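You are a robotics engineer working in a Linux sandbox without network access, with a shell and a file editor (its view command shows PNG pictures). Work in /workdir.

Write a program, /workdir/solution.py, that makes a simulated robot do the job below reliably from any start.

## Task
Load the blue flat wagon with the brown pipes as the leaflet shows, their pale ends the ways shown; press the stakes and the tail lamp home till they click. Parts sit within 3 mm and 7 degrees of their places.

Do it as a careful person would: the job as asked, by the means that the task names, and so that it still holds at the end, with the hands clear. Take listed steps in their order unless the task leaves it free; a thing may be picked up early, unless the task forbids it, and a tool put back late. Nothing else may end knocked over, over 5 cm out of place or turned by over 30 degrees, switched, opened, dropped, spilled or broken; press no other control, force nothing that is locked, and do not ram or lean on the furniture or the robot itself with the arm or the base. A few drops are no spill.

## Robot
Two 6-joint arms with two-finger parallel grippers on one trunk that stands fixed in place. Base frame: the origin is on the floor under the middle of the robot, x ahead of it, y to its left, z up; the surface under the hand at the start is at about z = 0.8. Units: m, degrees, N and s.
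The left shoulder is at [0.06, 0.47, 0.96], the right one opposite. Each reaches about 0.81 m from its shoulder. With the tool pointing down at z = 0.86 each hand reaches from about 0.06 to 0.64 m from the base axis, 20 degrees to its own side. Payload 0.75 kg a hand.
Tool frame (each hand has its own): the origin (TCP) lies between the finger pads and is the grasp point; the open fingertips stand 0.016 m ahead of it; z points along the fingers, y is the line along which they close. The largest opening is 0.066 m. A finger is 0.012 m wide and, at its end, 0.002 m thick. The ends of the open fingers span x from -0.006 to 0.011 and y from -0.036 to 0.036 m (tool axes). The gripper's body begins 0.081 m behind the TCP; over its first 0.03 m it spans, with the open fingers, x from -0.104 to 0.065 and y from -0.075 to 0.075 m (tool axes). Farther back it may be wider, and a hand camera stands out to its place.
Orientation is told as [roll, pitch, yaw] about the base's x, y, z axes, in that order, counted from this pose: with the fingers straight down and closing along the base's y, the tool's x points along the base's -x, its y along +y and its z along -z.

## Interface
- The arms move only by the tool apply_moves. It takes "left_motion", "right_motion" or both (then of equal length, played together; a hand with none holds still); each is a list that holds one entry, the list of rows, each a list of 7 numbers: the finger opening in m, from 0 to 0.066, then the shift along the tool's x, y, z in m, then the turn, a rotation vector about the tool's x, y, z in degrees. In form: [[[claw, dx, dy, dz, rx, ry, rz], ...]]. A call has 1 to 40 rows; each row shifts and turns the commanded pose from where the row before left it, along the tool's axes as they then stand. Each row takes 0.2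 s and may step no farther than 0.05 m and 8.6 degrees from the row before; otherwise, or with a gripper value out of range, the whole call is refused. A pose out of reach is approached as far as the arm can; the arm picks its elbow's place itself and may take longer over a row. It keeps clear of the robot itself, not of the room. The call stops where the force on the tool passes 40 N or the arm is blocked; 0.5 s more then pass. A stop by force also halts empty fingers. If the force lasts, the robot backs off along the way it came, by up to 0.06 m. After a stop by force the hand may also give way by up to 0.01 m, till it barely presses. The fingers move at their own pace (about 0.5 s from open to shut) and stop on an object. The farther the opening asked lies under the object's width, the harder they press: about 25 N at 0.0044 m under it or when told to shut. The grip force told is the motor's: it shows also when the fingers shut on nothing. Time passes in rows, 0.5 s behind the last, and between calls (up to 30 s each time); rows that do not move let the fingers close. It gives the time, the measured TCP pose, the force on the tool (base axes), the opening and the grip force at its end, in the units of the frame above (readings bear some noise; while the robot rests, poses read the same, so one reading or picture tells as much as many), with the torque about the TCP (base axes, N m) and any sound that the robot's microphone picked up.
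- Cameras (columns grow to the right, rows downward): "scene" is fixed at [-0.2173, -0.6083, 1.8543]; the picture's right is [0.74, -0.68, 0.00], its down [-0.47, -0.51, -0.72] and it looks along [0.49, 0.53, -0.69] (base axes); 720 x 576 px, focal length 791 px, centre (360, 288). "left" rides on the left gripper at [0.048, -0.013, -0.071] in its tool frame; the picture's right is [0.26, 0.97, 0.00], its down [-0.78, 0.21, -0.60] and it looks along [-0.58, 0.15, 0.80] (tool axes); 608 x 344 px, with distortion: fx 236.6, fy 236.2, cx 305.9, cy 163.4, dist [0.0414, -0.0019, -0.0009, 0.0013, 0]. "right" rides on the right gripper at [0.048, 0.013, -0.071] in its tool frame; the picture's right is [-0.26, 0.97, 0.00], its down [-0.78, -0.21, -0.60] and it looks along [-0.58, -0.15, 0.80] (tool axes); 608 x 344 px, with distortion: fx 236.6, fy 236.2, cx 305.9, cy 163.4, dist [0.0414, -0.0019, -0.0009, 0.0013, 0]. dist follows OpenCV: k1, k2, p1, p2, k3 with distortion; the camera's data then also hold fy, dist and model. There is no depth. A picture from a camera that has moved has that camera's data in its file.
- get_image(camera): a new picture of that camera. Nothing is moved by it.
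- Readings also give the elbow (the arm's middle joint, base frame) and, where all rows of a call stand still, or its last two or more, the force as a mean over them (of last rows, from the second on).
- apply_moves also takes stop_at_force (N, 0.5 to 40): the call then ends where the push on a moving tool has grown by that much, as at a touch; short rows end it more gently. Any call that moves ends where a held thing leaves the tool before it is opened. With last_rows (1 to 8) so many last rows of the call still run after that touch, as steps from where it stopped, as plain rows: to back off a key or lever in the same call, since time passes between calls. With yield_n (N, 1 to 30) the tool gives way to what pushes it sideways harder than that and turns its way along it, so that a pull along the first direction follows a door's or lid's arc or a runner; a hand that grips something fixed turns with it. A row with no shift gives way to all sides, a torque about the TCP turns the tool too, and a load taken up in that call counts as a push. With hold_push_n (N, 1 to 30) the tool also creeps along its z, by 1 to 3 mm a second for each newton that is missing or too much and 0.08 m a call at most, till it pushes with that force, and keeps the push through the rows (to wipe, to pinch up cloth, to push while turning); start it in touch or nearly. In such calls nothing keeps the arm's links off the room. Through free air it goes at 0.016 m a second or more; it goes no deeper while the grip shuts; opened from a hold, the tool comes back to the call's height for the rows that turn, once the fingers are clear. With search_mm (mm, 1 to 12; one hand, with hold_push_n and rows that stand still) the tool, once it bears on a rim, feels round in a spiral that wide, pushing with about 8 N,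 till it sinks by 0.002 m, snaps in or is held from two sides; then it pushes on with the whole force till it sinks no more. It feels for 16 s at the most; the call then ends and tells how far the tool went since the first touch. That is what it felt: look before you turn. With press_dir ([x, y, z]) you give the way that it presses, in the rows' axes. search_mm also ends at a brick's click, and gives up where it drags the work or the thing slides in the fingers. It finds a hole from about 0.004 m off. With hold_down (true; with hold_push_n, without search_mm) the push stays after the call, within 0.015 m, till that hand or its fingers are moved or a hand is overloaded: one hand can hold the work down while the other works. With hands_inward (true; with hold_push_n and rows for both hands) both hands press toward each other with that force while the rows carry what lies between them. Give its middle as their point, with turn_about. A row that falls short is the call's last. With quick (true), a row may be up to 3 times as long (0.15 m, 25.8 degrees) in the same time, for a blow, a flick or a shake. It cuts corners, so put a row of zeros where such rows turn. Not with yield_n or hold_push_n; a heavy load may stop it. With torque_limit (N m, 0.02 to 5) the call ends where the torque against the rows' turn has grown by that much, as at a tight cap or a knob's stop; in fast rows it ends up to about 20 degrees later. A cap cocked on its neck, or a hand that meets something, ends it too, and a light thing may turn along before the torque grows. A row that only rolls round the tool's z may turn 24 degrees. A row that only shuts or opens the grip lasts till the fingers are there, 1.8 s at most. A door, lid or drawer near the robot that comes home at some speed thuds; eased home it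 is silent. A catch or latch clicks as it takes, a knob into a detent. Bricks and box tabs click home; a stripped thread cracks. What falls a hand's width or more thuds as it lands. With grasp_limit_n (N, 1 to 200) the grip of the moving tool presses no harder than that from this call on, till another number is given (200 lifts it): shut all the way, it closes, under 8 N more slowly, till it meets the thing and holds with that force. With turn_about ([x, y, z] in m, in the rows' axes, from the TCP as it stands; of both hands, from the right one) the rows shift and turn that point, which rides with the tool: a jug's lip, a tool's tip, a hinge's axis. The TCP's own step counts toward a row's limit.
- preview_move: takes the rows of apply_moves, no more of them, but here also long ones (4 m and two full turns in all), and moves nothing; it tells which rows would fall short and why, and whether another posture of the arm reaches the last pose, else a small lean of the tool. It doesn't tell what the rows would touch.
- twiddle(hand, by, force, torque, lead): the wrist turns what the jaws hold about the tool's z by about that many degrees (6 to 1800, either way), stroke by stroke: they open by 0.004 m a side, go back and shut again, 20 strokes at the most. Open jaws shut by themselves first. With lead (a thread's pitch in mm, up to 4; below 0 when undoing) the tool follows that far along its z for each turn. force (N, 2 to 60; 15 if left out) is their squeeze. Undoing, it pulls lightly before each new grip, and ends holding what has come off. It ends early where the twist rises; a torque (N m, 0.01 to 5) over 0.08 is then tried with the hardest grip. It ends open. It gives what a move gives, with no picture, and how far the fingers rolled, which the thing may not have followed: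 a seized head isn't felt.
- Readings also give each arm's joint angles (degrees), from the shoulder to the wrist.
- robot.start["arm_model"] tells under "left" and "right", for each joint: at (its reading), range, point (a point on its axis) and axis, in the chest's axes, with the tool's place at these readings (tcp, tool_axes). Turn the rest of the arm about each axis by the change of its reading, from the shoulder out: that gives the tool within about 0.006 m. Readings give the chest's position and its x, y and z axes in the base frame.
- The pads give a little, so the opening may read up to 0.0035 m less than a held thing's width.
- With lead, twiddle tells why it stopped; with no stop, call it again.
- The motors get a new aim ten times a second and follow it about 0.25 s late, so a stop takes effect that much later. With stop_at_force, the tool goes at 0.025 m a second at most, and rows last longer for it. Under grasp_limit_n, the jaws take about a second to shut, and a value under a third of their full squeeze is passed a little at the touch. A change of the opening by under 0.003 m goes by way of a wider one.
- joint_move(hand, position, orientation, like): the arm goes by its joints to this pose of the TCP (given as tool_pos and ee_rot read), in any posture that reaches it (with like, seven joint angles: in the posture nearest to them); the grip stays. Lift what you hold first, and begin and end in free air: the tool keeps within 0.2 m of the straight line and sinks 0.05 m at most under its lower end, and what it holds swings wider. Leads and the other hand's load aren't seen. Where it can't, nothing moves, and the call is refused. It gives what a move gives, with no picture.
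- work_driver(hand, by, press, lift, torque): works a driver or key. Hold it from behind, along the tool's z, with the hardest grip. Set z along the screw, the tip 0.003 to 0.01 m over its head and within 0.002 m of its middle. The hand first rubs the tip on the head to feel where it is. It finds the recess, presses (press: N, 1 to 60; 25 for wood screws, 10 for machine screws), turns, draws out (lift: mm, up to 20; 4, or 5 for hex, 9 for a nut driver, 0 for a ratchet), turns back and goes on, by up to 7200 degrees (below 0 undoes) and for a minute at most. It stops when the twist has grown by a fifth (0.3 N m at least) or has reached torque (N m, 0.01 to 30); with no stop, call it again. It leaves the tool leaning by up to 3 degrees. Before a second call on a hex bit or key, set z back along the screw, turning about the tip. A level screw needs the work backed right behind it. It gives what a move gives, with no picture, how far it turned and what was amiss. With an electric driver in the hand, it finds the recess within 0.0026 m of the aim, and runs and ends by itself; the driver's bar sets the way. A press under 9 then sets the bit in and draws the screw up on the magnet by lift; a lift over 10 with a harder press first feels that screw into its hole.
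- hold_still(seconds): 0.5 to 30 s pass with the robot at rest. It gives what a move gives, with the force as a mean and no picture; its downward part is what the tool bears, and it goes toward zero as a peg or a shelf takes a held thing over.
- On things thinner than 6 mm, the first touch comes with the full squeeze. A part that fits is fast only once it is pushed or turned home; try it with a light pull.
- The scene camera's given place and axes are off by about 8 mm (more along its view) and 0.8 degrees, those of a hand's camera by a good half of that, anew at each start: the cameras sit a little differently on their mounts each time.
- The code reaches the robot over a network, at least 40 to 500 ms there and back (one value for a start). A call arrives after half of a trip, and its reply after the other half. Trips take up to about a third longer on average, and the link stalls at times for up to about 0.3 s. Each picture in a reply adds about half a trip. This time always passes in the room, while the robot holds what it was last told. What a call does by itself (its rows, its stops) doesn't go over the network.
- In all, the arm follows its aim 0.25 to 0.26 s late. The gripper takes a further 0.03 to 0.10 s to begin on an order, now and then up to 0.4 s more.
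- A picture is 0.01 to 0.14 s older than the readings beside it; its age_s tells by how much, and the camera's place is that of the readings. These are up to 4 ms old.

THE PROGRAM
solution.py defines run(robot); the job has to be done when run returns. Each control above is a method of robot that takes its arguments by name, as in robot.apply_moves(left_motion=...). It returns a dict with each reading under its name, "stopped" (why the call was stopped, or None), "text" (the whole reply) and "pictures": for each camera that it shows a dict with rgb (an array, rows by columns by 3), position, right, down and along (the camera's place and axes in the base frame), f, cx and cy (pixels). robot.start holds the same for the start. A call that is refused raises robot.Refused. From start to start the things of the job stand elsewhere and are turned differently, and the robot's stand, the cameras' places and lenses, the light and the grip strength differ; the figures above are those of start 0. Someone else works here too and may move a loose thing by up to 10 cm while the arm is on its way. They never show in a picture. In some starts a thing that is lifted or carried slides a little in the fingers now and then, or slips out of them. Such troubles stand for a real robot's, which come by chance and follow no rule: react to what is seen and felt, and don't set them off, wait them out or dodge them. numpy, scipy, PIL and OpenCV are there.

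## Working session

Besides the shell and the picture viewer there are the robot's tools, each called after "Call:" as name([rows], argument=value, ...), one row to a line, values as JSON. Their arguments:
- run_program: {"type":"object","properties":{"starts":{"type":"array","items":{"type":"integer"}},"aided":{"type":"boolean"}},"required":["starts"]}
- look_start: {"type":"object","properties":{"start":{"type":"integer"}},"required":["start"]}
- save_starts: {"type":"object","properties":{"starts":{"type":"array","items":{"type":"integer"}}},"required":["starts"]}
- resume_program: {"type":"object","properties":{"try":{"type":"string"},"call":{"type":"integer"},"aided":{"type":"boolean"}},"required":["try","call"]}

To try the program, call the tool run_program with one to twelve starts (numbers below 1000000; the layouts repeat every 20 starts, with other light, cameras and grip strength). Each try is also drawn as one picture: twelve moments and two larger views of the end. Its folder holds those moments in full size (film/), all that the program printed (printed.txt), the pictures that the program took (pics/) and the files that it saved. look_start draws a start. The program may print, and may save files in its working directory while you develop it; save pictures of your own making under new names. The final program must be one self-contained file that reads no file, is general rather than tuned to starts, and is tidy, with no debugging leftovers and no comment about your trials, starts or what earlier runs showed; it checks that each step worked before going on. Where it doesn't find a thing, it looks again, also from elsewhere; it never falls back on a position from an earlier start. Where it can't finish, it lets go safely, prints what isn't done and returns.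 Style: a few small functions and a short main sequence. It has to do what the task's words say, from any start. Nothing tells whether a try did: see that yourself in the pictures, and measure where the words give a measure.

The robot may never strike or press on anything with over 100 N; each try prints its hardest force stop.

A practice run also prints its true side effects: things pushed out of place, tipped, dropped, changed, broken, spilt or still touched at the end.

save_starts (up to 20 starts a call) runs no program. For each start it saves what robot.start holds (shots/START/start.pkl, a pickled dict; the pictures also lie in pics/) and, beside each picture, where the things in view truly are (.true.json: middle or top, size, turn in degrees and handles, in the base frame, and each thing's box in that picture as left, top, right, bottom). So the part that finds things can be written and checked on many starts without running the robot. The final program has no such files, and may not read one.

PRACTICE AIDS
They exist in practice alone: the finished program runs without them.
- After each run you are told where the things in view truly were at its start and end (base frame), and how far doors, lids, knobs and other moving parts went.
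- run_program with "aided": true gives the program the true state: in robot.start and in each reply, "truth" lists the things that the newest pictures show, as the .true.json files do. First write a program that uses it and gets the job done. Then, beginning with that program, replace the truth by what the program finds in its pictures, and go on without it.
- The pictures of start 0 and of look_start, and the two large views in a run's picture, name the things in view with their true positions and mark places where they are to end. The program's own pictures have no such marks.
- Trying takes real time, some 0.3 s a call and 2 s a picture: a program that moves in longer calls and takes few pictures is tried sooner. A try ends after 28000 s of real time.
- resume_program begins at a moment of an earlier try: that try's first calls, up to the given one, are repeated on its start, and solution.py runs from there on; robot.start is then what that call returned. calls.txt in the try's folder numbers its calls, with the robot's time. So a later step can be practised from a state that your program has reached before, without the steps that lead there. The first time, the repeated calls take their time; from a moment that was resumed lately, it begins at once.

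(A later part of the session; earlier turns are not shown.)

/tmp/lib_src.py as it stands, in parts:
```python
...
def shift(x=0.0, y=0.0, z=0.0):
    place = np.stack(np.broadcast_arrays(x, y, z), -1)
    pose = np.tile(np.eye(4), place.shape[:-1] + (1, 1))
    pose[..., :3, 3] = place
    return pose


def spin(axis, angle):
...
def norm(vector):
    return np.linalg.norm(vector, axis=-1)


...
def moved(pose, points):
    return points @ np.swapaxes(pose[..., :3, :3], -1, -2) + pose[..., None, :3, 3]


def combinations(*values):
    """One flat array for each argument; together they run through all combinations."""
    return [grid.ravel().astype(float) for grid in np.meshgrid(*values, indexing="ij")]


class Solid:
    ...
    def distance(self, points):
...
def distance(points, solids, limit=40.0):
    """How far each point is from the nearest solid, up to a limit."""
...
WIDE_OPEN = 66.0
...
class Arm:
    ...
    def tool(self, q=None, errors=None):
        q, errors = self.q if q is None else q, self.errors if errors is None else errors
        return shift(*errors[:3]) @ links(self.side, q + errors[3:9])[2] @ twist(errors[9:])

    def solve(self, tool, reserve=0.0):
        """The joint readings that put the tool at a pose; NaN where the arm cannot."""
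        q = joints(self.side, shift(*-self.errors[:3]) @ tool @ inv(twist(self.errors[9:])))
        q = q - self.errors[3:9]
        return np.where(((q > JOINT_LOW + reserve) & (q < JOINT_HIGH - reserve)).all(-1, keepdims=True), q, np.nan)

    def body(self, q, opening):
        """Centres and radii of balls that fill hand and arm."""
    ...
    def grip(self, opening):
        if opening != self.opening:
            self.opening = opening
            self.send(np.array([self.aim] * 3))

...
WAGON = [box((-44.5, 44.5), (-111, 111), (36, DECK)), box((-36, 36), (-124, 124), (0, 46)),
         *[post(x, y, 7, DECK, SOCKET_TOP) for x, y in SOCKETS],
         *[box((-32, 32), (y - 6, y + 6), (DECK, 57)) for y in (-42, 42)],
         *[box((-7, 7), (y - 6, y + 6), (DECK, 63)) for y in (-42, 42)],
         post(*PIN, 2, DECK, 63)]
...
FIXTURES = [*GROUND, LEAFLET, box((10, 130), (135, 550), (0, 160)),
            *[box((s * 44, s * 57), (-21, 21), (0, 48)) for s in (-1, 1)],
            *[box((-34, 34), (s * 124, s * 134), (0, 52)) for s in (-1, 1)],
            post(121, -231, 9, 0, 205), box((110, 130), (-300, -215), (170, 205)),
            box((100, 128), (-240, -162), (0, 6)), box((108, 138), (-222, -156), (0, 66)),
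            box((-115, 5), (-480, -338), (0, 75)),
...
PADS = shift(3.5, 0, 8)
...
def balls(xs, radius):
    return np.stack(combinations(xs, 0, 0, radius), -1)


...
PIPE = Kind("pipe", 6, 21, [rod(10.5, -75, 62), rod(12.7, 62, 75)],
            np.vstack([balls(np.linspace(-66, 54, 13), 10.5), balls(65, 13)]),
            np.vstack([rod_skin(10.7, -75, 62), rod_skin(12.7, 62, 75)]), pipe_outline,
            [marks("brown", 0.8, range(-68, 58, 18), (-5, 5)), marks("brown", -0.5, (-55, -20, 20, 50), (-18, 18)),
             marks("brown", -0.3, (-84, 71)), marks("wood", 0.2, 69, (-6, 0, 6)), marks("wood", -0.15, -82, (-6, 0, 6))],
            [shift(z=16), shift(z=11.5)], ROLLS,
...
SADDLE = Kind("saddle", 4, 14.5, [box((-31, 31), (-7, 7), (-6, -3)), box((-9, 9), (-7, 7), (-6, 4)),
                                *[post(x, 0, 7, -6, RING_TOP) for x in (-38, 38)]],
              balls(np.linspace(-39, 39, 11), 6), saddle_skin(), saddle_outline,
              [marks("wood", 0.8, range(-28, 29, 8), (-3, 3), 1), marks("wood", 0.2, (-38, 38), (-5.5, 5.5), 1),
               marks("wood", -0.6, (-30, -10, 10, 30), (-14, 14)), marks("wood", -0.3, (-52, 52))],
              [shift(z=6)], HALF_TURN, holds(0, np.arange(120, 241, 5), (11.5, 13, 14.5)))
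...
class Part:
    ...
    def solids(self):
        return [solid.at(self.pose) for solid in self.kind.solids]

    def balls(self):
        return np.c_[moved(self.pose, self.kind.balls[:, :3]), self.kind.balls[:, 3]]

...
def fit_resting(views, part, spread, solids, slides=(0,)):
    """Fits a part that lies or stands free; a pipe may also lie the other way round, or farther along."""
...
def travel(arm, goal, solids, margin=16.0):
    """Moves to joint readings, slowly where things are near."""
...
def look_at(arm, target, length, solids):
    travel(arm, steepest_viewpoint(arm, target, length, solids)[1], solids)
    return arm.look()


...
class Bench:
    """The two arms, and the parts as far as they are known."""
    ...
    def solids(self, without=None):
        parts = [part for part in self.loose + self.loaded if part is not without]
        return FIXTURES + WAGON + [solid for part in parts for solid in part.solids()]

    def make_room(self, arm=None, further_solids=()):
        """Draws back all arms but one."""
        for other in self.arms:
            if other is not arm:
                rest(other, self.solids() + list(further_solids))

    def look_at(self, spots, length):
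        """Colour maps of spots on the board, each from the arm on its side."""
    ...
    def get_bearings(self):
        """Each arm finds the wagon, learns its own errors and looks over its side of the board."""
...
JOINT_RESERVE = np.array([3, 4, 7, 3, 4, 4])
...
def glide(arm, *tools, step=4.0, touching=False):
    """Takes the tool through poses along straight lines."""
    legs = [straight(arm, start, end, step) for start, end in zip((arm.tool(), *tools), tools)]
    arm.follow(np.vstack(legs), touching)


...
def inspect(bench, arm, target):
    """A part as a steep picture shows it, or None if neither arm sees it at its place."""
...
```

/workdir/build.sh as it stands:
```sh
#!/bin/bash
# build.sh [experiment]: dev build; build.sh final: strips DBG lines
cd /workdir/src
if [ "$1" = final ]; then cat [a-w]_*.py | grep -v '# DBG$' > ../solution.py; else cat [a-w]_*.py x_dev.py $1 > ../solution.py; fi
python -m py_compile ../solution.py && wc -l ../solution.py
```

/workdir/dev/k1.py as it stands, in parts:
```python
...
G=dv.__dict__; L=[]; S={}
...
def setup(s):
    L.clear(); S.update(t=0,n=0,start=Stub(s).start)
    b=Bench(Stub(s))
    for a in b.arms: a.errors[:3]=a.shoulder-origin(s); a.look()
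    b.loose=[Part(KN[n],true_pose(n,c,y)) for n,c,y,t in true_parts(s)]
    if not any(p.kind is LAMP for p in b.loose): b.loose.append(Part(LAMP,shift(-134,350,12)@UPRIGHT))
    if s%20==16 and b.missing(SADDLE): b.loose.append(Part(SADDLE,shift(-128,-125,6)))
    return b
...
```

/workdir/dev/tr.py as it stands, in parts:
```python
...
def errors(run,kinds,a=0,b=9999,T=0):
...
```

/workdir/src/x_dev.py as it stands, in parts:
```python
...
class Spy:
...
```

Call:
resume_program(try="019_start61", call=68, aided=true)

```text
start 61: the program crashed; ended at 190 s after 2 calls; force stops 0; side effects: none; picture: runs/020_start61/film.png
truly, at the start (base frame, m): brown pipe middle [0.33, -0.13, 0.83], turned -90.0 degrees; brown pipe middle [0.377, -0.13, 0.83], turned -90.0 degrees; wooden saddle middle [0.403, 0.135, 0.82], turned -76.0 degrees; wooden saddle middle [0.331, 0.097, 0.82], turned 176.0 degrees; brown pipe middle [0.424, -0.13, 0.83], turned -90.0 degrees; brown pipe middle [0.471, -0.13, 0.83], turned -90.0 degrees; wooden saddle middle [0.364, 0.032, 0.82], turned -90.0 degrees; wooden saddle middle [0.578, 0.051, 0.82], turned 154.0 degrees; brown pipe middle [0.518, -0.13, 0.83], turned -90.0 degrees; brown pipe middle [0.565, -0.13, 0.83], turned -90.0 degrees; yellow stake middle [0.35, 0.325, 0.854], turned -90.0 degrees; yellow stake middle [0.35, 0.279, 0.854], turned -90.0 degrees; yellow stake middle [0.35, 0.233, 0.854], turned -90.0 degrees; yellow stake middle [0.35, 0.187, 0.854], turned -90.0 degrees; red tail lamp middle [0.332, 0.457, 0.826], turned 41.0 degrees; blue flat wagon middle [0.492, 0.096, 0.855], turned -90.0 degrees
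truly, at the end (base frame, m): brown pipe middle [0.33, -0.13, 0.83], turned -90.0 degrees; brown pipe middle [0.377, -0.13, 0.83], turned -90.0 degrees; wooden saddle middle [0.403, 0.135, 0.82], turned -76.0 degrees; brown pipe middle [0.424, -0.13, 0.83], turned -90.0 degrees; brown pipe middle [0.471, -0.13, 0.83], turned -90.0 degrees; wooden saddle middle [0.364, 0.032, 0.82], turned -90.0 degrees; wooden saddle middle [0.577, 0.048, 0.842], turned 157.0 degrees; brown pipe middle [0.565, -0.13, 0.83], turned -90.0 degrees; yellow stake middle [0.35, 0.325, 0.854], turned -90.0 degrees; yellow stake middle [0.35, 0.279, 0.854], turned -90.0 degrees; yellow stake middle [0.35, 0.233, 0.854], turned -90.0 degrees; yellow stake middle [0.35, 0.187, 0.854], turned -90.0 degrees; red tail lamp middle [0.332, 0.457, 0.826], turned 41.0 degrees; blue flat wagon middle [0.492, 0.096, 0.855], turned -90.0 degrees; green locomotive middle [0.694, 0.131, 0.871], turned -90.0 degrees; blue flat wagon second wheelset middle [0.492, 0.029, 0.837], turned to 0.0 degrees (shut 0.0, open 360.0)
truly, parts that move: signal arm turns from 0 (shut) to 45 (open) degrees: -0 at the start, -0 to -0 on the way, -0 at the end; green locomotive second wheelset turns from 0 (shut) to 360 (open) degrees: -0 at the start, -0 to -0 on the way, -0 at the end; blue flat wagon second wheelset turns from 0 (shut) to 360 (open) degrees: 0 at the start, 0 to 0 on the way, 0 at the end
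Traceback (most recent call last):
  File "solution.py", line 1688, in run
    tcp = np.array(r[arm + '_tool_pos'])
                   ~^^^^^^^^^^^^^^^^^^^
KeyError: 'left_tool_pos'
```

Call:
resume_program(try="019_start69", call=67, aided=true)

```text
start 69: the program crashed; ended at 197 s after 2 calls; force stops 0; side effects: pw saddle1 is still touched; picture: runs/021_start69/film.png
truly, at the start (base frame, m): brown pipe middle [0.28, -0.13, 0.83], turned -90.0 degrees; brown pipe middle [0.327, -0.13, 0.83], turned -90.0 degrees; wooden saddle middle [0.386, 0.013, 0.82], turned -2.0 degrees; wooden saddle middle [0.314, 0.08, 0.82], turned -90.0 degrees; brown pipe middle [0.374, -0.13, 0.83], turned -90.0 degrees; brown pipe middle [0.421, -0.13, 0.83], turned -90.0 degrees; wooden saddle middle [0.314, 0.032, 0.82], turned -90.0 degrees; wooden saddle middle [0.314, -0.016, 0.82], turned -90.0 degrees; brown pipe middle [0.468, -0.13, 0.83], turned -90.0 degrees; brown pipe middle [0.515, -0.13, 0.83], turned -90.0 degrees; yellow stake middle [0.3, 0.325, 0.854], turned -90.0 degrees; yellow stake middle [0.3, 0.279, 0.854], turned -90.0 degrees; yellow stake middle [0.3, 0.233, 0.854], turned -90.0 degrees; yellow stake middle [0.3, 0.187, 0.854], turned -90.0 degrees; red tail lamp middle [0.353, 0.17, 0.826], turned 172.0 degrees; blue flat wagon middle [0.442, 0.096, 0.855], turned -90.0 degrees
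truly, at the end (base frame, m): brown pipe middle [0.28, -0.13, 0.83], turned -90.0 degrees; brown pipe middle [0.327, -0.13, 0.83], turned -90.0 degrees; wooden saddle middle [0.387, 0.016, 0.833], turned -12.0 degrees; wooden saddle middle [0.314, 0.08, 0.82], turned -90.0 degrees; brown pipe middle [0.374, -0.13, 0.83], turned -90.0 degrees; brown pipe middle [0.421, -0.13, 0.83], turned -90.0 degrees; wooden saddle middle [0.314, 0.032, 0.82], turned -90.0 degrees; wooden saddle middle [0.314, -0.016, 0.82], turned -90.0 degrees; brown pipe middle [0.468, -0.13, 0.83], turned -90.0 degrees; brown pipe middle [0.515, -0.13, 0.83], turned -90.0 degrees; yellow stake middle [0.3, 0.325, 0.854], turned -90.0 degrees; yellow stake middle [0.3, 0.279, 0.854], turned -90.0 degrees; yellow stake middle [0.3, 0.233, 0.854], turned -90.0 degrees; yellow stake middle [0.3, 0.187, 0.854], turned -90.0 degrees; red tail lamp middle [0.353, 0.17, 0.826], turned 172.0 degrees; blue flat wagon second wheelset middle [0.442, 0.029, 0.837], turned to 0.0 degrees (shut 0.0, open 360.0)
truly, parts that move: blue flat wagon second wheelset turns from 0 (shut) to 360 (open) degrees: 0 at the start, 0 to 0 on the way, 0 at the end; signal arm turns from 0 (shut) to 45 (open) degrees: -0 at the start, -0 to -0 on the way, -0 at the end
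Traceback (most recent call last):
  File "solution.py", line 1688, in run
    tcp = np.array(r[arm + '_tool_pos'])
                   ~^^^^^^^^^^^^^^^^^^^
KeyError: 'right_tool_pos'
```

Call:
resume_program(try="019_start74", call=68, aided=true)

```text
start 74: the program crashed; ended at 198 s after 2 calls; force stops 0; side effects: pw saddle4 is still touched; picture: runs/022_start74/film.png
truly, at the start (base frame, m): brown pipe middle [0.28, -0.08, 0.83], turned -90.0 degrees; brown pipe middle [0.327, -0.08, 0.83], turned -90.0 degrees; wooden saddle middle [0.314, 0.178, 0.82], turned -90.0 degrees; wooden saddle middle [0.314, 0.13, 0.82], turned -90.0 degrees; brown pipe middle [0.374, -0.08, 0.83], turned -90.0 degrees; brown pipe middle [0.421, -0.08, 0.83], turned -90.0 degrees; wooden saddle middle [0.314, 0.082, 0.82], turned -90.0 degrees; wooden saddle middle [0.515, 0.053, 0.82], turned 28.0 degrees; brown pipe middle [0.468, -0.08, 0.83], turned -90.0 degrees; brown pipe middle [0.515, -0.08, 0.83], turned -90.0 degrees; yellow stake middle [0.3, 0.375, 0.854], turned -90.0 degrees; yellow stake middle [0.3, 0.329, 0.854], turned -90.0 degrees; yellow stake middle [0.3, 0.283, 0.854], turned -90.0 degrees; yellow stake middle [0.3, 0.237, 0.854], turned -90.0 degrees; red tail lamp middle [0.31, 0.514, 0.826], turned -107.0 degrees; blue flat wagon middle [0.442, 0.146, 0.855], turned -90.0 degrees
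truly, at the end (base frame, m): brown pipe middle [0.28, -0.08, 0.83], turned -90.0 degrees; brown pipe middle [0.327, -0.08, 0.83], turned -90.0 degrees; wooden saddle middle [0.314, 0.178, 0.82], turned -90.0 degrees; wooden saddle middle [0.314, 0.13, 0.82], turned -90.0 degrees; brown pipe middle [0.374, -0.08, 0.83], turned -90.0 degrees; brown pipe middle [0.421, -0.08, 0.83], turned -90.0 degrees; wooden saddle middle [0.314, 0.082, 0.82], turned -90.0 degrees; wooden saddle middle [0.512, 0.052, 0.842], turned 37.0 degrees; brown pipe middle [0.468, -0.08, 0.83], turned -90.0 degrees; brown pipe middle [0.515, -0.08, 0.83], turned -90.0 degrees; yellow stake middle [0.3, 0.375, 0.854], turned -90.0 degrees; yellow stake middle [0.3, 0.329, 0.854], turned -90.0 degrees; yellow stake middle [0.3, 0.283, 0.854], turned -90.0 degrees; yellow stake middle [0.3, 0.237, 0.854], turned -90.0 degrees; red tail lamp middle [0.31, 0.514, 0.826], turned -108.0 degrees; signal lever middle [0.565, -0.046, 0.851], turned to -0.0 degrees (shut 0.0, open 45.0)
truly, parts that move: blue flat wagon second wheelset turns from 0 (shut) to 360 (open) degrees: 0 at the start, 0 to 0 on the way, 0 at the end; signal arm turns from 0 (shut) to 45 (open) degrees: -0 at the start, -0 to -0 on the way, -0 at the end; signal lever turns from 0 (shut) to 45 (open) degrees: -0 at the start, -0 to -0 on the way, -0 at the end
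Traceback (most recent call last):
  File "solution.py", line 1688, in run
    tcp = np.array(r[arm + '_tool_pos'])
                   ~^^^^^^^^^^^^^^^^^^^
KeyError: 'left_tool_pos'
```

```bash
cd /workdir && ls runs/020_start61/pics runs/021_start69/pics; python - <<'E'
import cv2,glob,numpy as np
ims=[]
for r in ('020_start61','021_start69','022_start74'):
    fs=sorted(glob.glob(f'/workdir/runs/{r}/pics/*.png')); f=[x for x in fs if 'scene' not in x][-1]
    ims.append(cv2.resize(cv2.imread(f)[:260,150:460],None,fx=1.7,fy=1.7,interpolation=cv2.INTER_CUBIC))
cv2.imwrite('/tmp/a.png',np.hstack(ims))
E
```

```text
runs/020_start61/pics:
089_scene.json
089_scene.png
090_left.json
090_left.png

runs/021_start69/pics:
088_scene.json
088_scene.png
089_right.json
089_right.png
```

View /tmp/a.png

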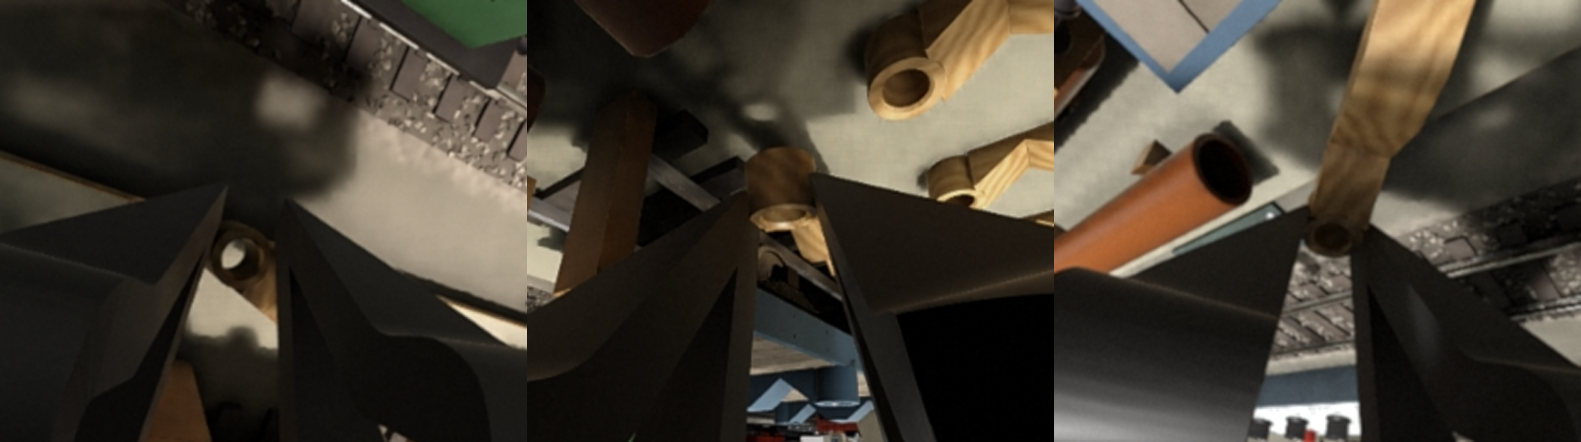

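```bash
cd /workdir/dev && cat > g5.py <<'E'
from k1 import *
import builtins; P=builtins.print
pl,r,l,f=combinations(eval(sys.argv[4]),eval(sys.argv[5]),np.arange(-48,49,4),(0,180))
T=shift(x=pl)@spin('x',r)@spin('y',180+l)@spin('z',f)@shift(-3.6,0,-13)
tips=np.stack(combinations((-1.1,8.4),(-10,10),16),-1); T=shift(z=-4.8-moved(T,tips)[...,2].min(1))@T
def best(b,p,sol,op=20.5):
    out=(-99,'')
    if (distance(moved(p,SADDLE.balls[:,:3]),sol[1:])-6.5).min()<0: return (-88,'')
    for arm in b.arms:
        tools=p@T
        q=arm.solve(np.stack([tools,tools@shift(z=-20),shift(z=24)@tools]),JOINT_RESERVE)
        u=~np.isnan(q).any((0,2))
        if not u.any(): continue
        c,rr=arm.body(q[:,u],op); G=(distance(c,sol[1:],60.)-rr).min(0); g=G.min(1); k=g.argmax(); j=G[k].argmin()
        if g[k]>out[0]: out=(g[k],arm.name[0]+('F' if j<72 else 'R' if j<84 else 'C' if j<86 else 'M' if j<90 else 'A'))
    return out
s=int(sys.argv[1]); b=setup(s); sol=FIXTURES+WAGON+[x for p in b.loose if p.kind is PIPE for x in p.solids()]
YAWS=range(0,180,15)
P('    ',' '.join('%4d'%y for y in YAWS))
for x in eval(sys.argv[2]):
    P('x',x)
    for y in eval(sys.argv[3]):
        P('%4d'%y,' '.join('%2.0f%2s'%(min(o[0],9),o[1]) if o[0]>-1 else '  . ' if o[0]!=-88 else '    ' for yaw in YAWS for o in [best(b,shift(x,y,6)@spin('z',yaw),sol)]))
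E
time python g5.py 0 "(70,82,92)" "range(60,-141,-20)" "(-31,0,31)" "(-18,-12,-6,0,6,12,18)"
```

```text
        0   15   30   45   60   75   90  105  120  135  150  165
x 70
  60                                 .    .    .                
  40                                 .    .    .                
  20                                 .    .    .                
   0                            .    .    .                     
 -20                       .    .    .                          
 -40                       .    .    .                          
 -60                       .    .    .                          
 -80                       .    .   1rF  1rF   .                
-100                  .    .    .  -0rF  0rF   .                
-120                  .    .                   .                
-140                                                            
x 82
  60  4lF  1lM  1lR  2lM  1lF   .    .  -1lA  2lF  5lF  4lC  8lF
  40  5lC  5lM                  .   0lF   .    .   2lR   .   4lC
  20                            .  -1lF   .    .  -0lF   .      
   0                      2lF   .    .    .    .                
 -20            2lR  2lA   .    .    .    .                     
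 -40  2lR   .    .    .    .    .    .    .                  2lM
 -60   .    .    .    .    .    .    .    .    .    .    .    . 
 -80   .    .    .    .    .  -1rF  4rF   .    .    .    .    . 
-100   .    .    .    .    .   2rF  2rF   .    .    .    .    . 
-120 -1rF   .  -0rF -0rR                -0rF   .    .    .   1rF
-140   .   0rF                                                  
x 92
  60  4lR  5lF  5lF  4lF  2lR  2lC  3lF  5lF  4lF  5lF  4lC  5lM
  40  3lF  5lR       8lF  6lR  3lC  2lC  1lF  2lF   .   1lF  1lC
  20                 8lR  4lF  4lR  4lF -0lF  1lR  1lA   .   2lF
   0                 7lA  7lF -0lR   .    .    .    .           
 -20       5lR -0lR -0lR  4lR   .    .    .    .    .           
 -40 -0lF   .    .    .    .  -1lF   .    .    .  -0lF       4lF
 -60   .    .    .    .    .  -0lF  2rF   .    .    .  -0lF -0lF
 -80   .    .    .    .    .   3rF  1rF   .    .    .    .    . 
-100   .   0rF   .    .   0rF  6rF  2rF   .    .    .    .    . 
-120   .    .   0rR                 2rF             .    .   1rM
-140   .                                                        
real	0m14.977s
user	0m11.784s
sys	0m1.361s
```

```bash
cd /workdir && cat > src/y_peek.py <<'E'

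def run(robot):
    arm = 'left' if robot.start['left_width'] < 0.03 else 'right'; r = robot.start
    for k in range(6):
        tr = robot.get_image(camera='scene')['truth'] + robot.get_image(camera=arm)['truth']
        tcp = np.array(r[arm + '_tool_pos'])
        t = min((t for t in tr if 'saddle' in t['name']), key=lambda t: norm(np.array(t['centre']) - tcp))
        print(r['time'], r[arm + '_width'], tcp, t['centre'], t['yaw'], t['tilt'], t['foot_top_z'])
        if k == 0: r = robot.apply_moves(**{arm + '_motion': [[[0, 0, 0, -0.008, 0, 0, 0]] * 8]})
        else: r = robot.hold_still(seconds=3)
E
./build.sh y_peek.py
```

```text
1692 ../solution.py
```

Call:
resume_program(try="019_start61", call=68, aided=true)

```text
start 61: the program ran to its end; ended at 212 s after 18 calls; force stops 0; side effects: none; picture: runs/023_start61/film.png
truly, at the start (base frame, m): brown pipe middle [0.33, -0.13, 0.83], turned -90.0 degrees; brown pipe middle [0.377, -0.13, 0.83], turned -90.0 degrees; wooden saddle middle [0.403, 0.135, 0.82], turned -76.0 degrees; wooden saddle middle [0.331, 0.097, 0.82], turned 176.0 degrees; brown pipe middle [0.424, -0.13, 0.83], turned -90.0 degrees; brown pipe middle [0.471, -0.13, 0.83], turned -90.0 degrees; wooden saddle middle [0.364, 0.032, 0.82], turned -90.0 degrees; wooden saddle middle [0.578, 0.051, 0.82], turned 154.0 degrees; brown pipe middle [0.518, -0.13, 0.83], turned -90.0 degrees; brown pipe middle [0.565, -0.13, 0.83], turned -90.0 degrees; yellow stake middle [0.35, 0.325, 0.854], turned -90.0 degrees; yellow stake middle [0.35, 0.279, 0.854], turned -90.0 degrees; yellow stake middle [0.35, 0.233, 0.854], turned -90.0 degrees; yellow stake middle [0.35, 0.187, 0.854], turned -90.0 degrees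; red tail lamp middle [0.332, 0.457, 0.826], turned 41.0 degrees; blue flat wagon middle [0.492, 0.096, 0.855], turned -90.0 degrees
truly, at the end (base frame, m): brown pipe middle [0.33, -0.13, 0.83], turned -90.0 degrees; brown pipe middle [0.377, -0.13, 0.83], turned -90.0 degrees; wooden saddle middle [0.403, 0.135, 0.82], turned -76.0 degrees; wooden saddle middle [0.331, 0.097, 0.82], turned 176.0 degrees; brown pipe middle [0.424, -0.13, 0.83], turned -90.0 degrees; wooden saddle middle [0.364, 0.032, 0.82], turned -90.0 degrees; wooden saddle middle [0.579, 0.085, 0.821], turned 167.0 degrees; brown pipe middle [0.518, -0.13, 0.83], turned -90.0 degrees; brown pipe middle [0.565, -0.13, 0.83], turned -90.0 degrees; yellow stake middle [0.35, 0.325, 0.854], turned -90.0 degrees; yellow stake middle [0.35, 0.279, 0.854], turned -90.0 degrees; yellow stake middle [0.35, 0.233, 0.854], turned -90.0 degrees; yellow stake middle [0.35, 0.187, 0.854], turned -90.0 degrees; red tail lamp middle [0.332, 0.457, 0.826], turned 41.0 degrees; blue flat wagon middle [0.492, 0.096, 0.855], turned -90.0 degrees; green locomotive middle [0.694, 0.131, 0.871], turned -90.0 degrees
truly, parts that move: blue flat wagon second wheelset turns from 0 (shut) to 360 (open) degrees: 0 at the start, 0 to 0 on the way, 0 at the end
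189.9 0.014 [0.5936 0.0843 0.8571] [0.577, 0.048, 0.842] 157.0 7 [0.835, 0.85]
192.4 0.014 [0.5726 0.0968 0.9225] [0.556, 0.061, 0.907] 157.0 6 [0.9, 0.915]
196.3 0.0 [0.5721 0.0969 0.9231] [0.579, 0.085, 0.821] 167.0 90 [0.814, 0.828]
200.2 0.0 [0.5718 0.0968 0.9234] [0.579, 0.085, 0.821] 167.0 90 [0.814, 0.828]
204.1 0.0 [0.5713 0.0969 0.9242] [0.579, 0.085, 0.821] 167.0 90 [0.814, 0.828]
208.0 0.0 [0.5712 0.0966 0.9247] [0.579, 0.085, 0.821] 167.0 90 [0.814, 0.828]
```

Call:
resume_program(try="019_start74", call=68, aided=true)

```text
start 74: the program ran to its end; ended at 222 s after 18 calls; force stops 0; side effects: pw saddle4 is still touched; picture: runs/024_start74/film.png
truly, at the start (base frame, m): brown pipe middle [0.28, -0.08, 0.83], turned -90.0 degrees; brown pipe middle [0.327, -0.08, 0.83], turned -90.0 degrees; wooden saddle middle [0.314, 0.178, 0.82], turned -90.0 degrees; wooden saddle middle [0.314, 0.13, 0.82], turned -90.0 degrees; brown pipe middle [0.374, -0.08, 0.83], turned -90.0 degrees; brown pipe middle [0.421, -0.08, 0.83], turned -90.0 degrees; wooden saddle middle [0.314, 0.082, 0.82], turned -90.0 degrees; wooden saddle middle [0.515, 0.053, 0.82], turned 28.0 degrees; brown pipe middle [0.468, -0.08, 0.83], turned -90.0 degrees; brown pipe middle [0.515, -0.08, 0.83], turned -90.0 degrees; yellow stake middle [0.3, 0.375, 0.854], turned -90.0 degrees; yellow stake middle [0.3, 0.329, 0.854], turned -90.0 degrees; yellow stake middle [0.3, 0.283, 0.854], turned -90.0 degrees; yellow stake middle [0.3, 0.237, 0.854], turned -90.0 degrees; red tail lamp middle [0.31, 0.514, 0.826], turned -107.0 degrees; blue flat wagon middle [0.442, 0.146, 0.855], turned -90.0 degrees
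truly, at the end (base frame, m): brown pipe middle [0.28, -0.08, 0.83], turned -90.0 degrees; brown pipe middle [0.327, -0.08, 0.83], turned -90.0 degrees; wooden saddle middle [0.314, 0.178, 0.82], turned -90.0 degrees; wooden saddle middle [0.314, 0.13, 0.82], turned -90.0 degrees; brown pipe middle [0.374, -0.08, 0.83], turned -90.0 degrees; brown pipe middle [0.421, -0.08, 0.83], turned -90.0 degrees; wooden saddle middle [0.314, 0.082, 0.82], turned -90.0 degrees; wooden saddle middle [0.506, 0.058, 0.881], turned 37.0 degrees; brown pipe middle [0.468, -0.08, 0.83], turned -90.0 degrees; brown pipe middle [0.515, -0.08, 0.83], turned -90.0 degrees; yellow stake middle [0.3, 0.375, 0.854], turned -90.0 degrees; yellow stake middle [0.3, 0.329, 0.854], turned -90.0 degrees; yellow stake middle [0.3, 0.283, 0.854], turned -90.0 degrees; yellow stake middle [0.3, 0.237, 0.854], turned -90.0 degrees; red tail lamp middle [0.31, 0.514, 0.826], turned -108.0 degrees; blue flat wagon second wheelset middle [0.443, 0.079, 0.842], turned to 0.1 degrees (shut 0.0, open 360.0)
truly, parts that move: signal lever turns from 0 (shut) to 45 (open) degrees: -0 at the start, -0 to -0 on the way, -0 at the end; blue flat wagon second wheelset turns from 0 (shut) to 360 (open) degrees: 0.1 at the start, 0.1 to 0.1 on the way, 0.1 at the end
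196.9 0.013 [0.5342 0.0233 0.8596] [0.512, 0.052, 0.841] 37.0 6 [0.831, 0.852]
199.9 0.013 [0.5213 0.0396 0.9192] [0.505, 0.058, 0.879] 37.0 44 [0.843, 0.915]
204.2 0.013 [0.5207 0.0404 0.9198] [0.505, 0.058, 0.879] 37.0 45 [0.843, 0.915]
208.6 0.013 [0.5211 0.0407 0.9206] [0.505, 0.058, 0.88] 37.0 45 [0.843, 0.916]
213.0 0.013 [0.5213 0.041  0.9213] [0.505, 0.058, 0.88] 37.0 46 [0.843, 0.917]
217.4 0.013 [0.5213 0.0414 0.9218] [0.506, 0.058, 0.881] 37.0 46 [0.844, 0.917]
```

```bash
cd /workdir && cat > src/y_press.py <<'E'

def run(robot):
    robot = Spy(robot)
    bench = Bench(robot); bench.get_bearings(); arm = bench.left; bench.make_room(arm)
    part = max((p for p in bench.loose if p.kind is SADDLE and p.pose[0, 3] < -80), key=lambda p: p.pose[1, 3]); bench.loose.remove(part)
    def true():
        t = min((t for t in robot.truth if 'saddle' in t['name']), key=lambda t: norm(np.array(t['centre'][:2]) * 1000 - (arm.shoulder - arm.errors[:3])[:2] - part.pose[:2, 3]))
        return np.array([*(np.array(t['centre']) * 1000)[:2], t['yaw'], t['tilt']])
    part = inspect(bench, arm, part); last = true()
    tips = np.stack(combinations((-1.1, 8.4), (-2.3, 2.3), 16), -1)
    for place, heading, roll, lean, depth, dx, dy, turn in [(0, 0, 0, 0, 3, 0, 22, 0), (0, -45, 0, -25, 3, 20, 0, 0), (0, -45, 15, -25, 5, -20, -15, 0), (0, 0, 0, 0, 4, 0, 0, 25), (0, 90, 0, 25, 4, 0, 0, -25),
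             (38, -45, 0, -25, 4, 0, 25, 0), (38, -45, 15, -25, 4, 0, -25, 0), (-38, 0, 0, 0, 4, 0, 20, 0), (38, 60, 20, 10, 4, 20, 0, 0), (38, -45, 0, -25, 2, -15, 0, 0)]:
        turned = spin('z', heading) @ spin('x', roll) @ spin('y', 180 + lean)
        corners = moved(turned, tips); w = np.exp(-(corners[:, 2] - corners[:, 2].min())); low = np.r_[(corners[:, :2] * w[:, None]).sum(0) / w.sum(), corners[:, 2].min()]
        at = lambda x=0, y=0, z=0, t=0: shift(*moved(part.pose, np.array([(place, 0, 6.)]))[0] + (x, y, z)) @ spin('z', t) @ shift(*-low) @ turned
        arm.grip(0.5)
        travel(arm, arm.solve(at(z=20)), bench.solids())
        glide(arm, at(z=3)); glide(arm, at(z=-depth), step=1.5, touching=True); z0 = ((arm.tool() - at()) @ PADS)[:3, 3]; f0 = arm.force
        glide(arm, at(dx, dy, -depth, turn), step=2.5, touching=True); z1 = ((arm.tool() - at(dx, dy, 0, turn)) @ PADS)[:3, 3]; f1 = arm.force
        glide(arm, shift(z=20) @ arm.tool()); arm.grip(WIDE_OPEN)
        view = look_at(arm, part.pose[:3, 3], 190, bench.solids()); now = true()
        print((place, heading, roll, lean, depth), (dx, dy, turn), '->', now - last, z0.round(1), z1.round(1), f0[2], f1[2])
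        yaw = np.degrees(np.arctan2(part.pose[1, 0], part.pose[0, 0])) + (now - last)[2]
        part = Part(SADDLE, shift(*part.pose[:2, 3] + (now - last)[:2], 6) @ spin('z', yaw)); last = now
        part.pose = fit_resting([view], part, (2, 2, 1, 1, 1, 2), bench.solids()).pose
E
./build.sh y_press.py
```

```text
1707 ../solution.py
```

Call:
run_program(starts=[74], aided=true)

```text
start 74: the program ran to its end; ended at 386 s after 149 calls; force stops 0; side effects: none; picture: runs/025_start74/film.png
truly, at the start (base frame, m): brown pipe middle [0.28, -0.08, 0.83], turned -90.0 degrees; brown pipe middle [0.327, -0.08, 0.83], turned -90.0 degrees; wooden saddle middle [0.314, 0.178, 0.82], turned -90.0 degrees; wooden saddle middle [0.314, 0.13, 0.82], turned -90.0 degrees; brown pipe middle [0.374, -0.08, 0.83], turned -90.0 degrees; brown pipe middle [0.421, -0.08, 0.83], turned -90.0 degrees; wooden saddle middle [0.314, 0.082, 0.82], turned -90.0 degrees; wooden saddle middle [0.515, 0.053, 0.82], turned 28.0 degrees; brown pipe middle [0.468, -0.08, 0.83], turned -90.0 degrees; brown pipe middle [0.515, -0.08, 0.83], turned -90.0 degrees; yellow stake middle [0.3, 0.375, 0.854], turned -90.0 degrees; yellow stake middle [0.3, 0.329, 0.854], turned -90.0 degrees; yellow stake middle [0.3, 0.283, 0.854], turned -90.0 degrees; yellow stake middle [0.3, 0.237, 0.854], turned -90.0 degrees; red tail lamp middle [0.31, 0.514, 0.826], turned -107.0 degrees; blue flat wagon middle [0.442, 0.146, 0.855], turned -90.0 degrees
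truly, at the end (base frame, m): brown pipe middle [0.289, -0.086, 0.83], turned -90.0 degrees; brown pipe middle [0.336, -0.086, 0.83], turned -90.0 degrees; wooden saddle middle [0.309, 0.187, 0.82], turned -89.0 degrees; wooden saddle middle [0.322, 0.125, 0.82], turned -90.0 degrees; brown pipe middle [0.383, -0.086, 0.83], turned -90.0 degrees; brown pipe middle [0.43, -0.085, 0.83], turned -90.0 degrees; wooden saddle middle [0.322, 0.077, 0.82], turned -90.0 degrees; wooden saddle middle [0.524, 0.048, 0.82], turned 28.0 degrees; brown pipe middle [0.477, -0.086, 0.83], turned -90.0 degrees; brown pipe middle [0.524, -0.085, 0.83], turned -90.0 degrees; yellow stake middle [0.312, 0.366, 0.854], turned -90.0 degrees; yellow stake middle [0.311, 0.321, 0.854], turned -90.0 degrees; yellow stake middle [0.313, 0.274, 0.854], turned -91.0 degrees; yellow stake middle [0.314, 0.233, 0.854], turned -101.0 degrees; red tail lamp middle [0.316, 0.509, 0.826], turned -107.0 degrees; blue flat wagon middle [0.451, 0.141, 0.855], turned -90.0 degrees
truly, parts that move: blue flat wagon second wheelset turns from 0 (shut) to 360 (open) degrees: 0 at the start, 0 to 0 on the way, 0 at the end; signal arm turns from 0 (shut) to 45 (open) degrees: -0 at the start, -0 to -0 on the way, -0 at the end; blue flat wagon first wheelset turns from 0 (shut) to 360 (open) degrees: 0 at the start, 0 to 2.6 on the way, 2.5 at the end
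(0, 0, 0, 0, 3) (0, 22, 0) -> [0. 1. 0. 0.] [-0.1 -0.7  1.4] [-0.2 -1.  -2.6] 11.8 -2.1
(0, -45, 0, -25, 3) (20, 0, 0) -> [ 1. -1.  0.  0.] [ 1.3 -1.3  1.8] [-0.5 -0.5 -4. ] 9.5 0.4
(0, -45, 15, -25, 5) (-20, -15, 0) -> [-2.  0.  0.  0.] [ 2.2 -2.4  1.1] [ 1.  -2.4 -4.3] 14.8 0.6
(0, 0, 0, 0, 4) (0, 0, 25) -> [1. 0. 1. 0.] [-0.4 -0.8  1.1] [-0.1 -0.8  1.2] 15.5 11.7
(0, 90, 0, 25, 4) (0, 0, -25) -> [ 0.  0. -1.  0.] [ 1.8 -1.5  1.2] [ 1.9 -3.8  1.4] 11.1 11.5
(38, -45, 0, -25, 4) (0, 25, 0) -> [ 0. 13. 11.  0.] [ 1.5 -1.5 -1.1] [-1.  -5.  -1.6] 5.7 -1.1
(38, -45, 15, -25, 4) (0, -25, 0) -> [  2. -11. 179.  90.] [ 0.1  0.9 -1.7] [ 0.4  0.9 -3.3] 8.1 0.5
(-38, 0, 0, 0, 4) (0, 20, 0) -> [  -2.   15. -190.  -90.] [0.7 0.1 2.8] [-0.8 -1.2 -2.6] 16.4 -1.3
(38, 60, 20, 10, 4) (20, 0, 0) -> [ 8. -5.  0.  0.] [-0.6 -1.   2.4] [-17.5  -1.7   4.1] 10.6 19.3
(38, -45, 0, -25, 2) (-15, 0, 0) -> [-13.  -3.   1.   0.] [ 0.3 -1.  -1. ] [ 0.3 -1.7 -1.7] 4.4 -1.8
```

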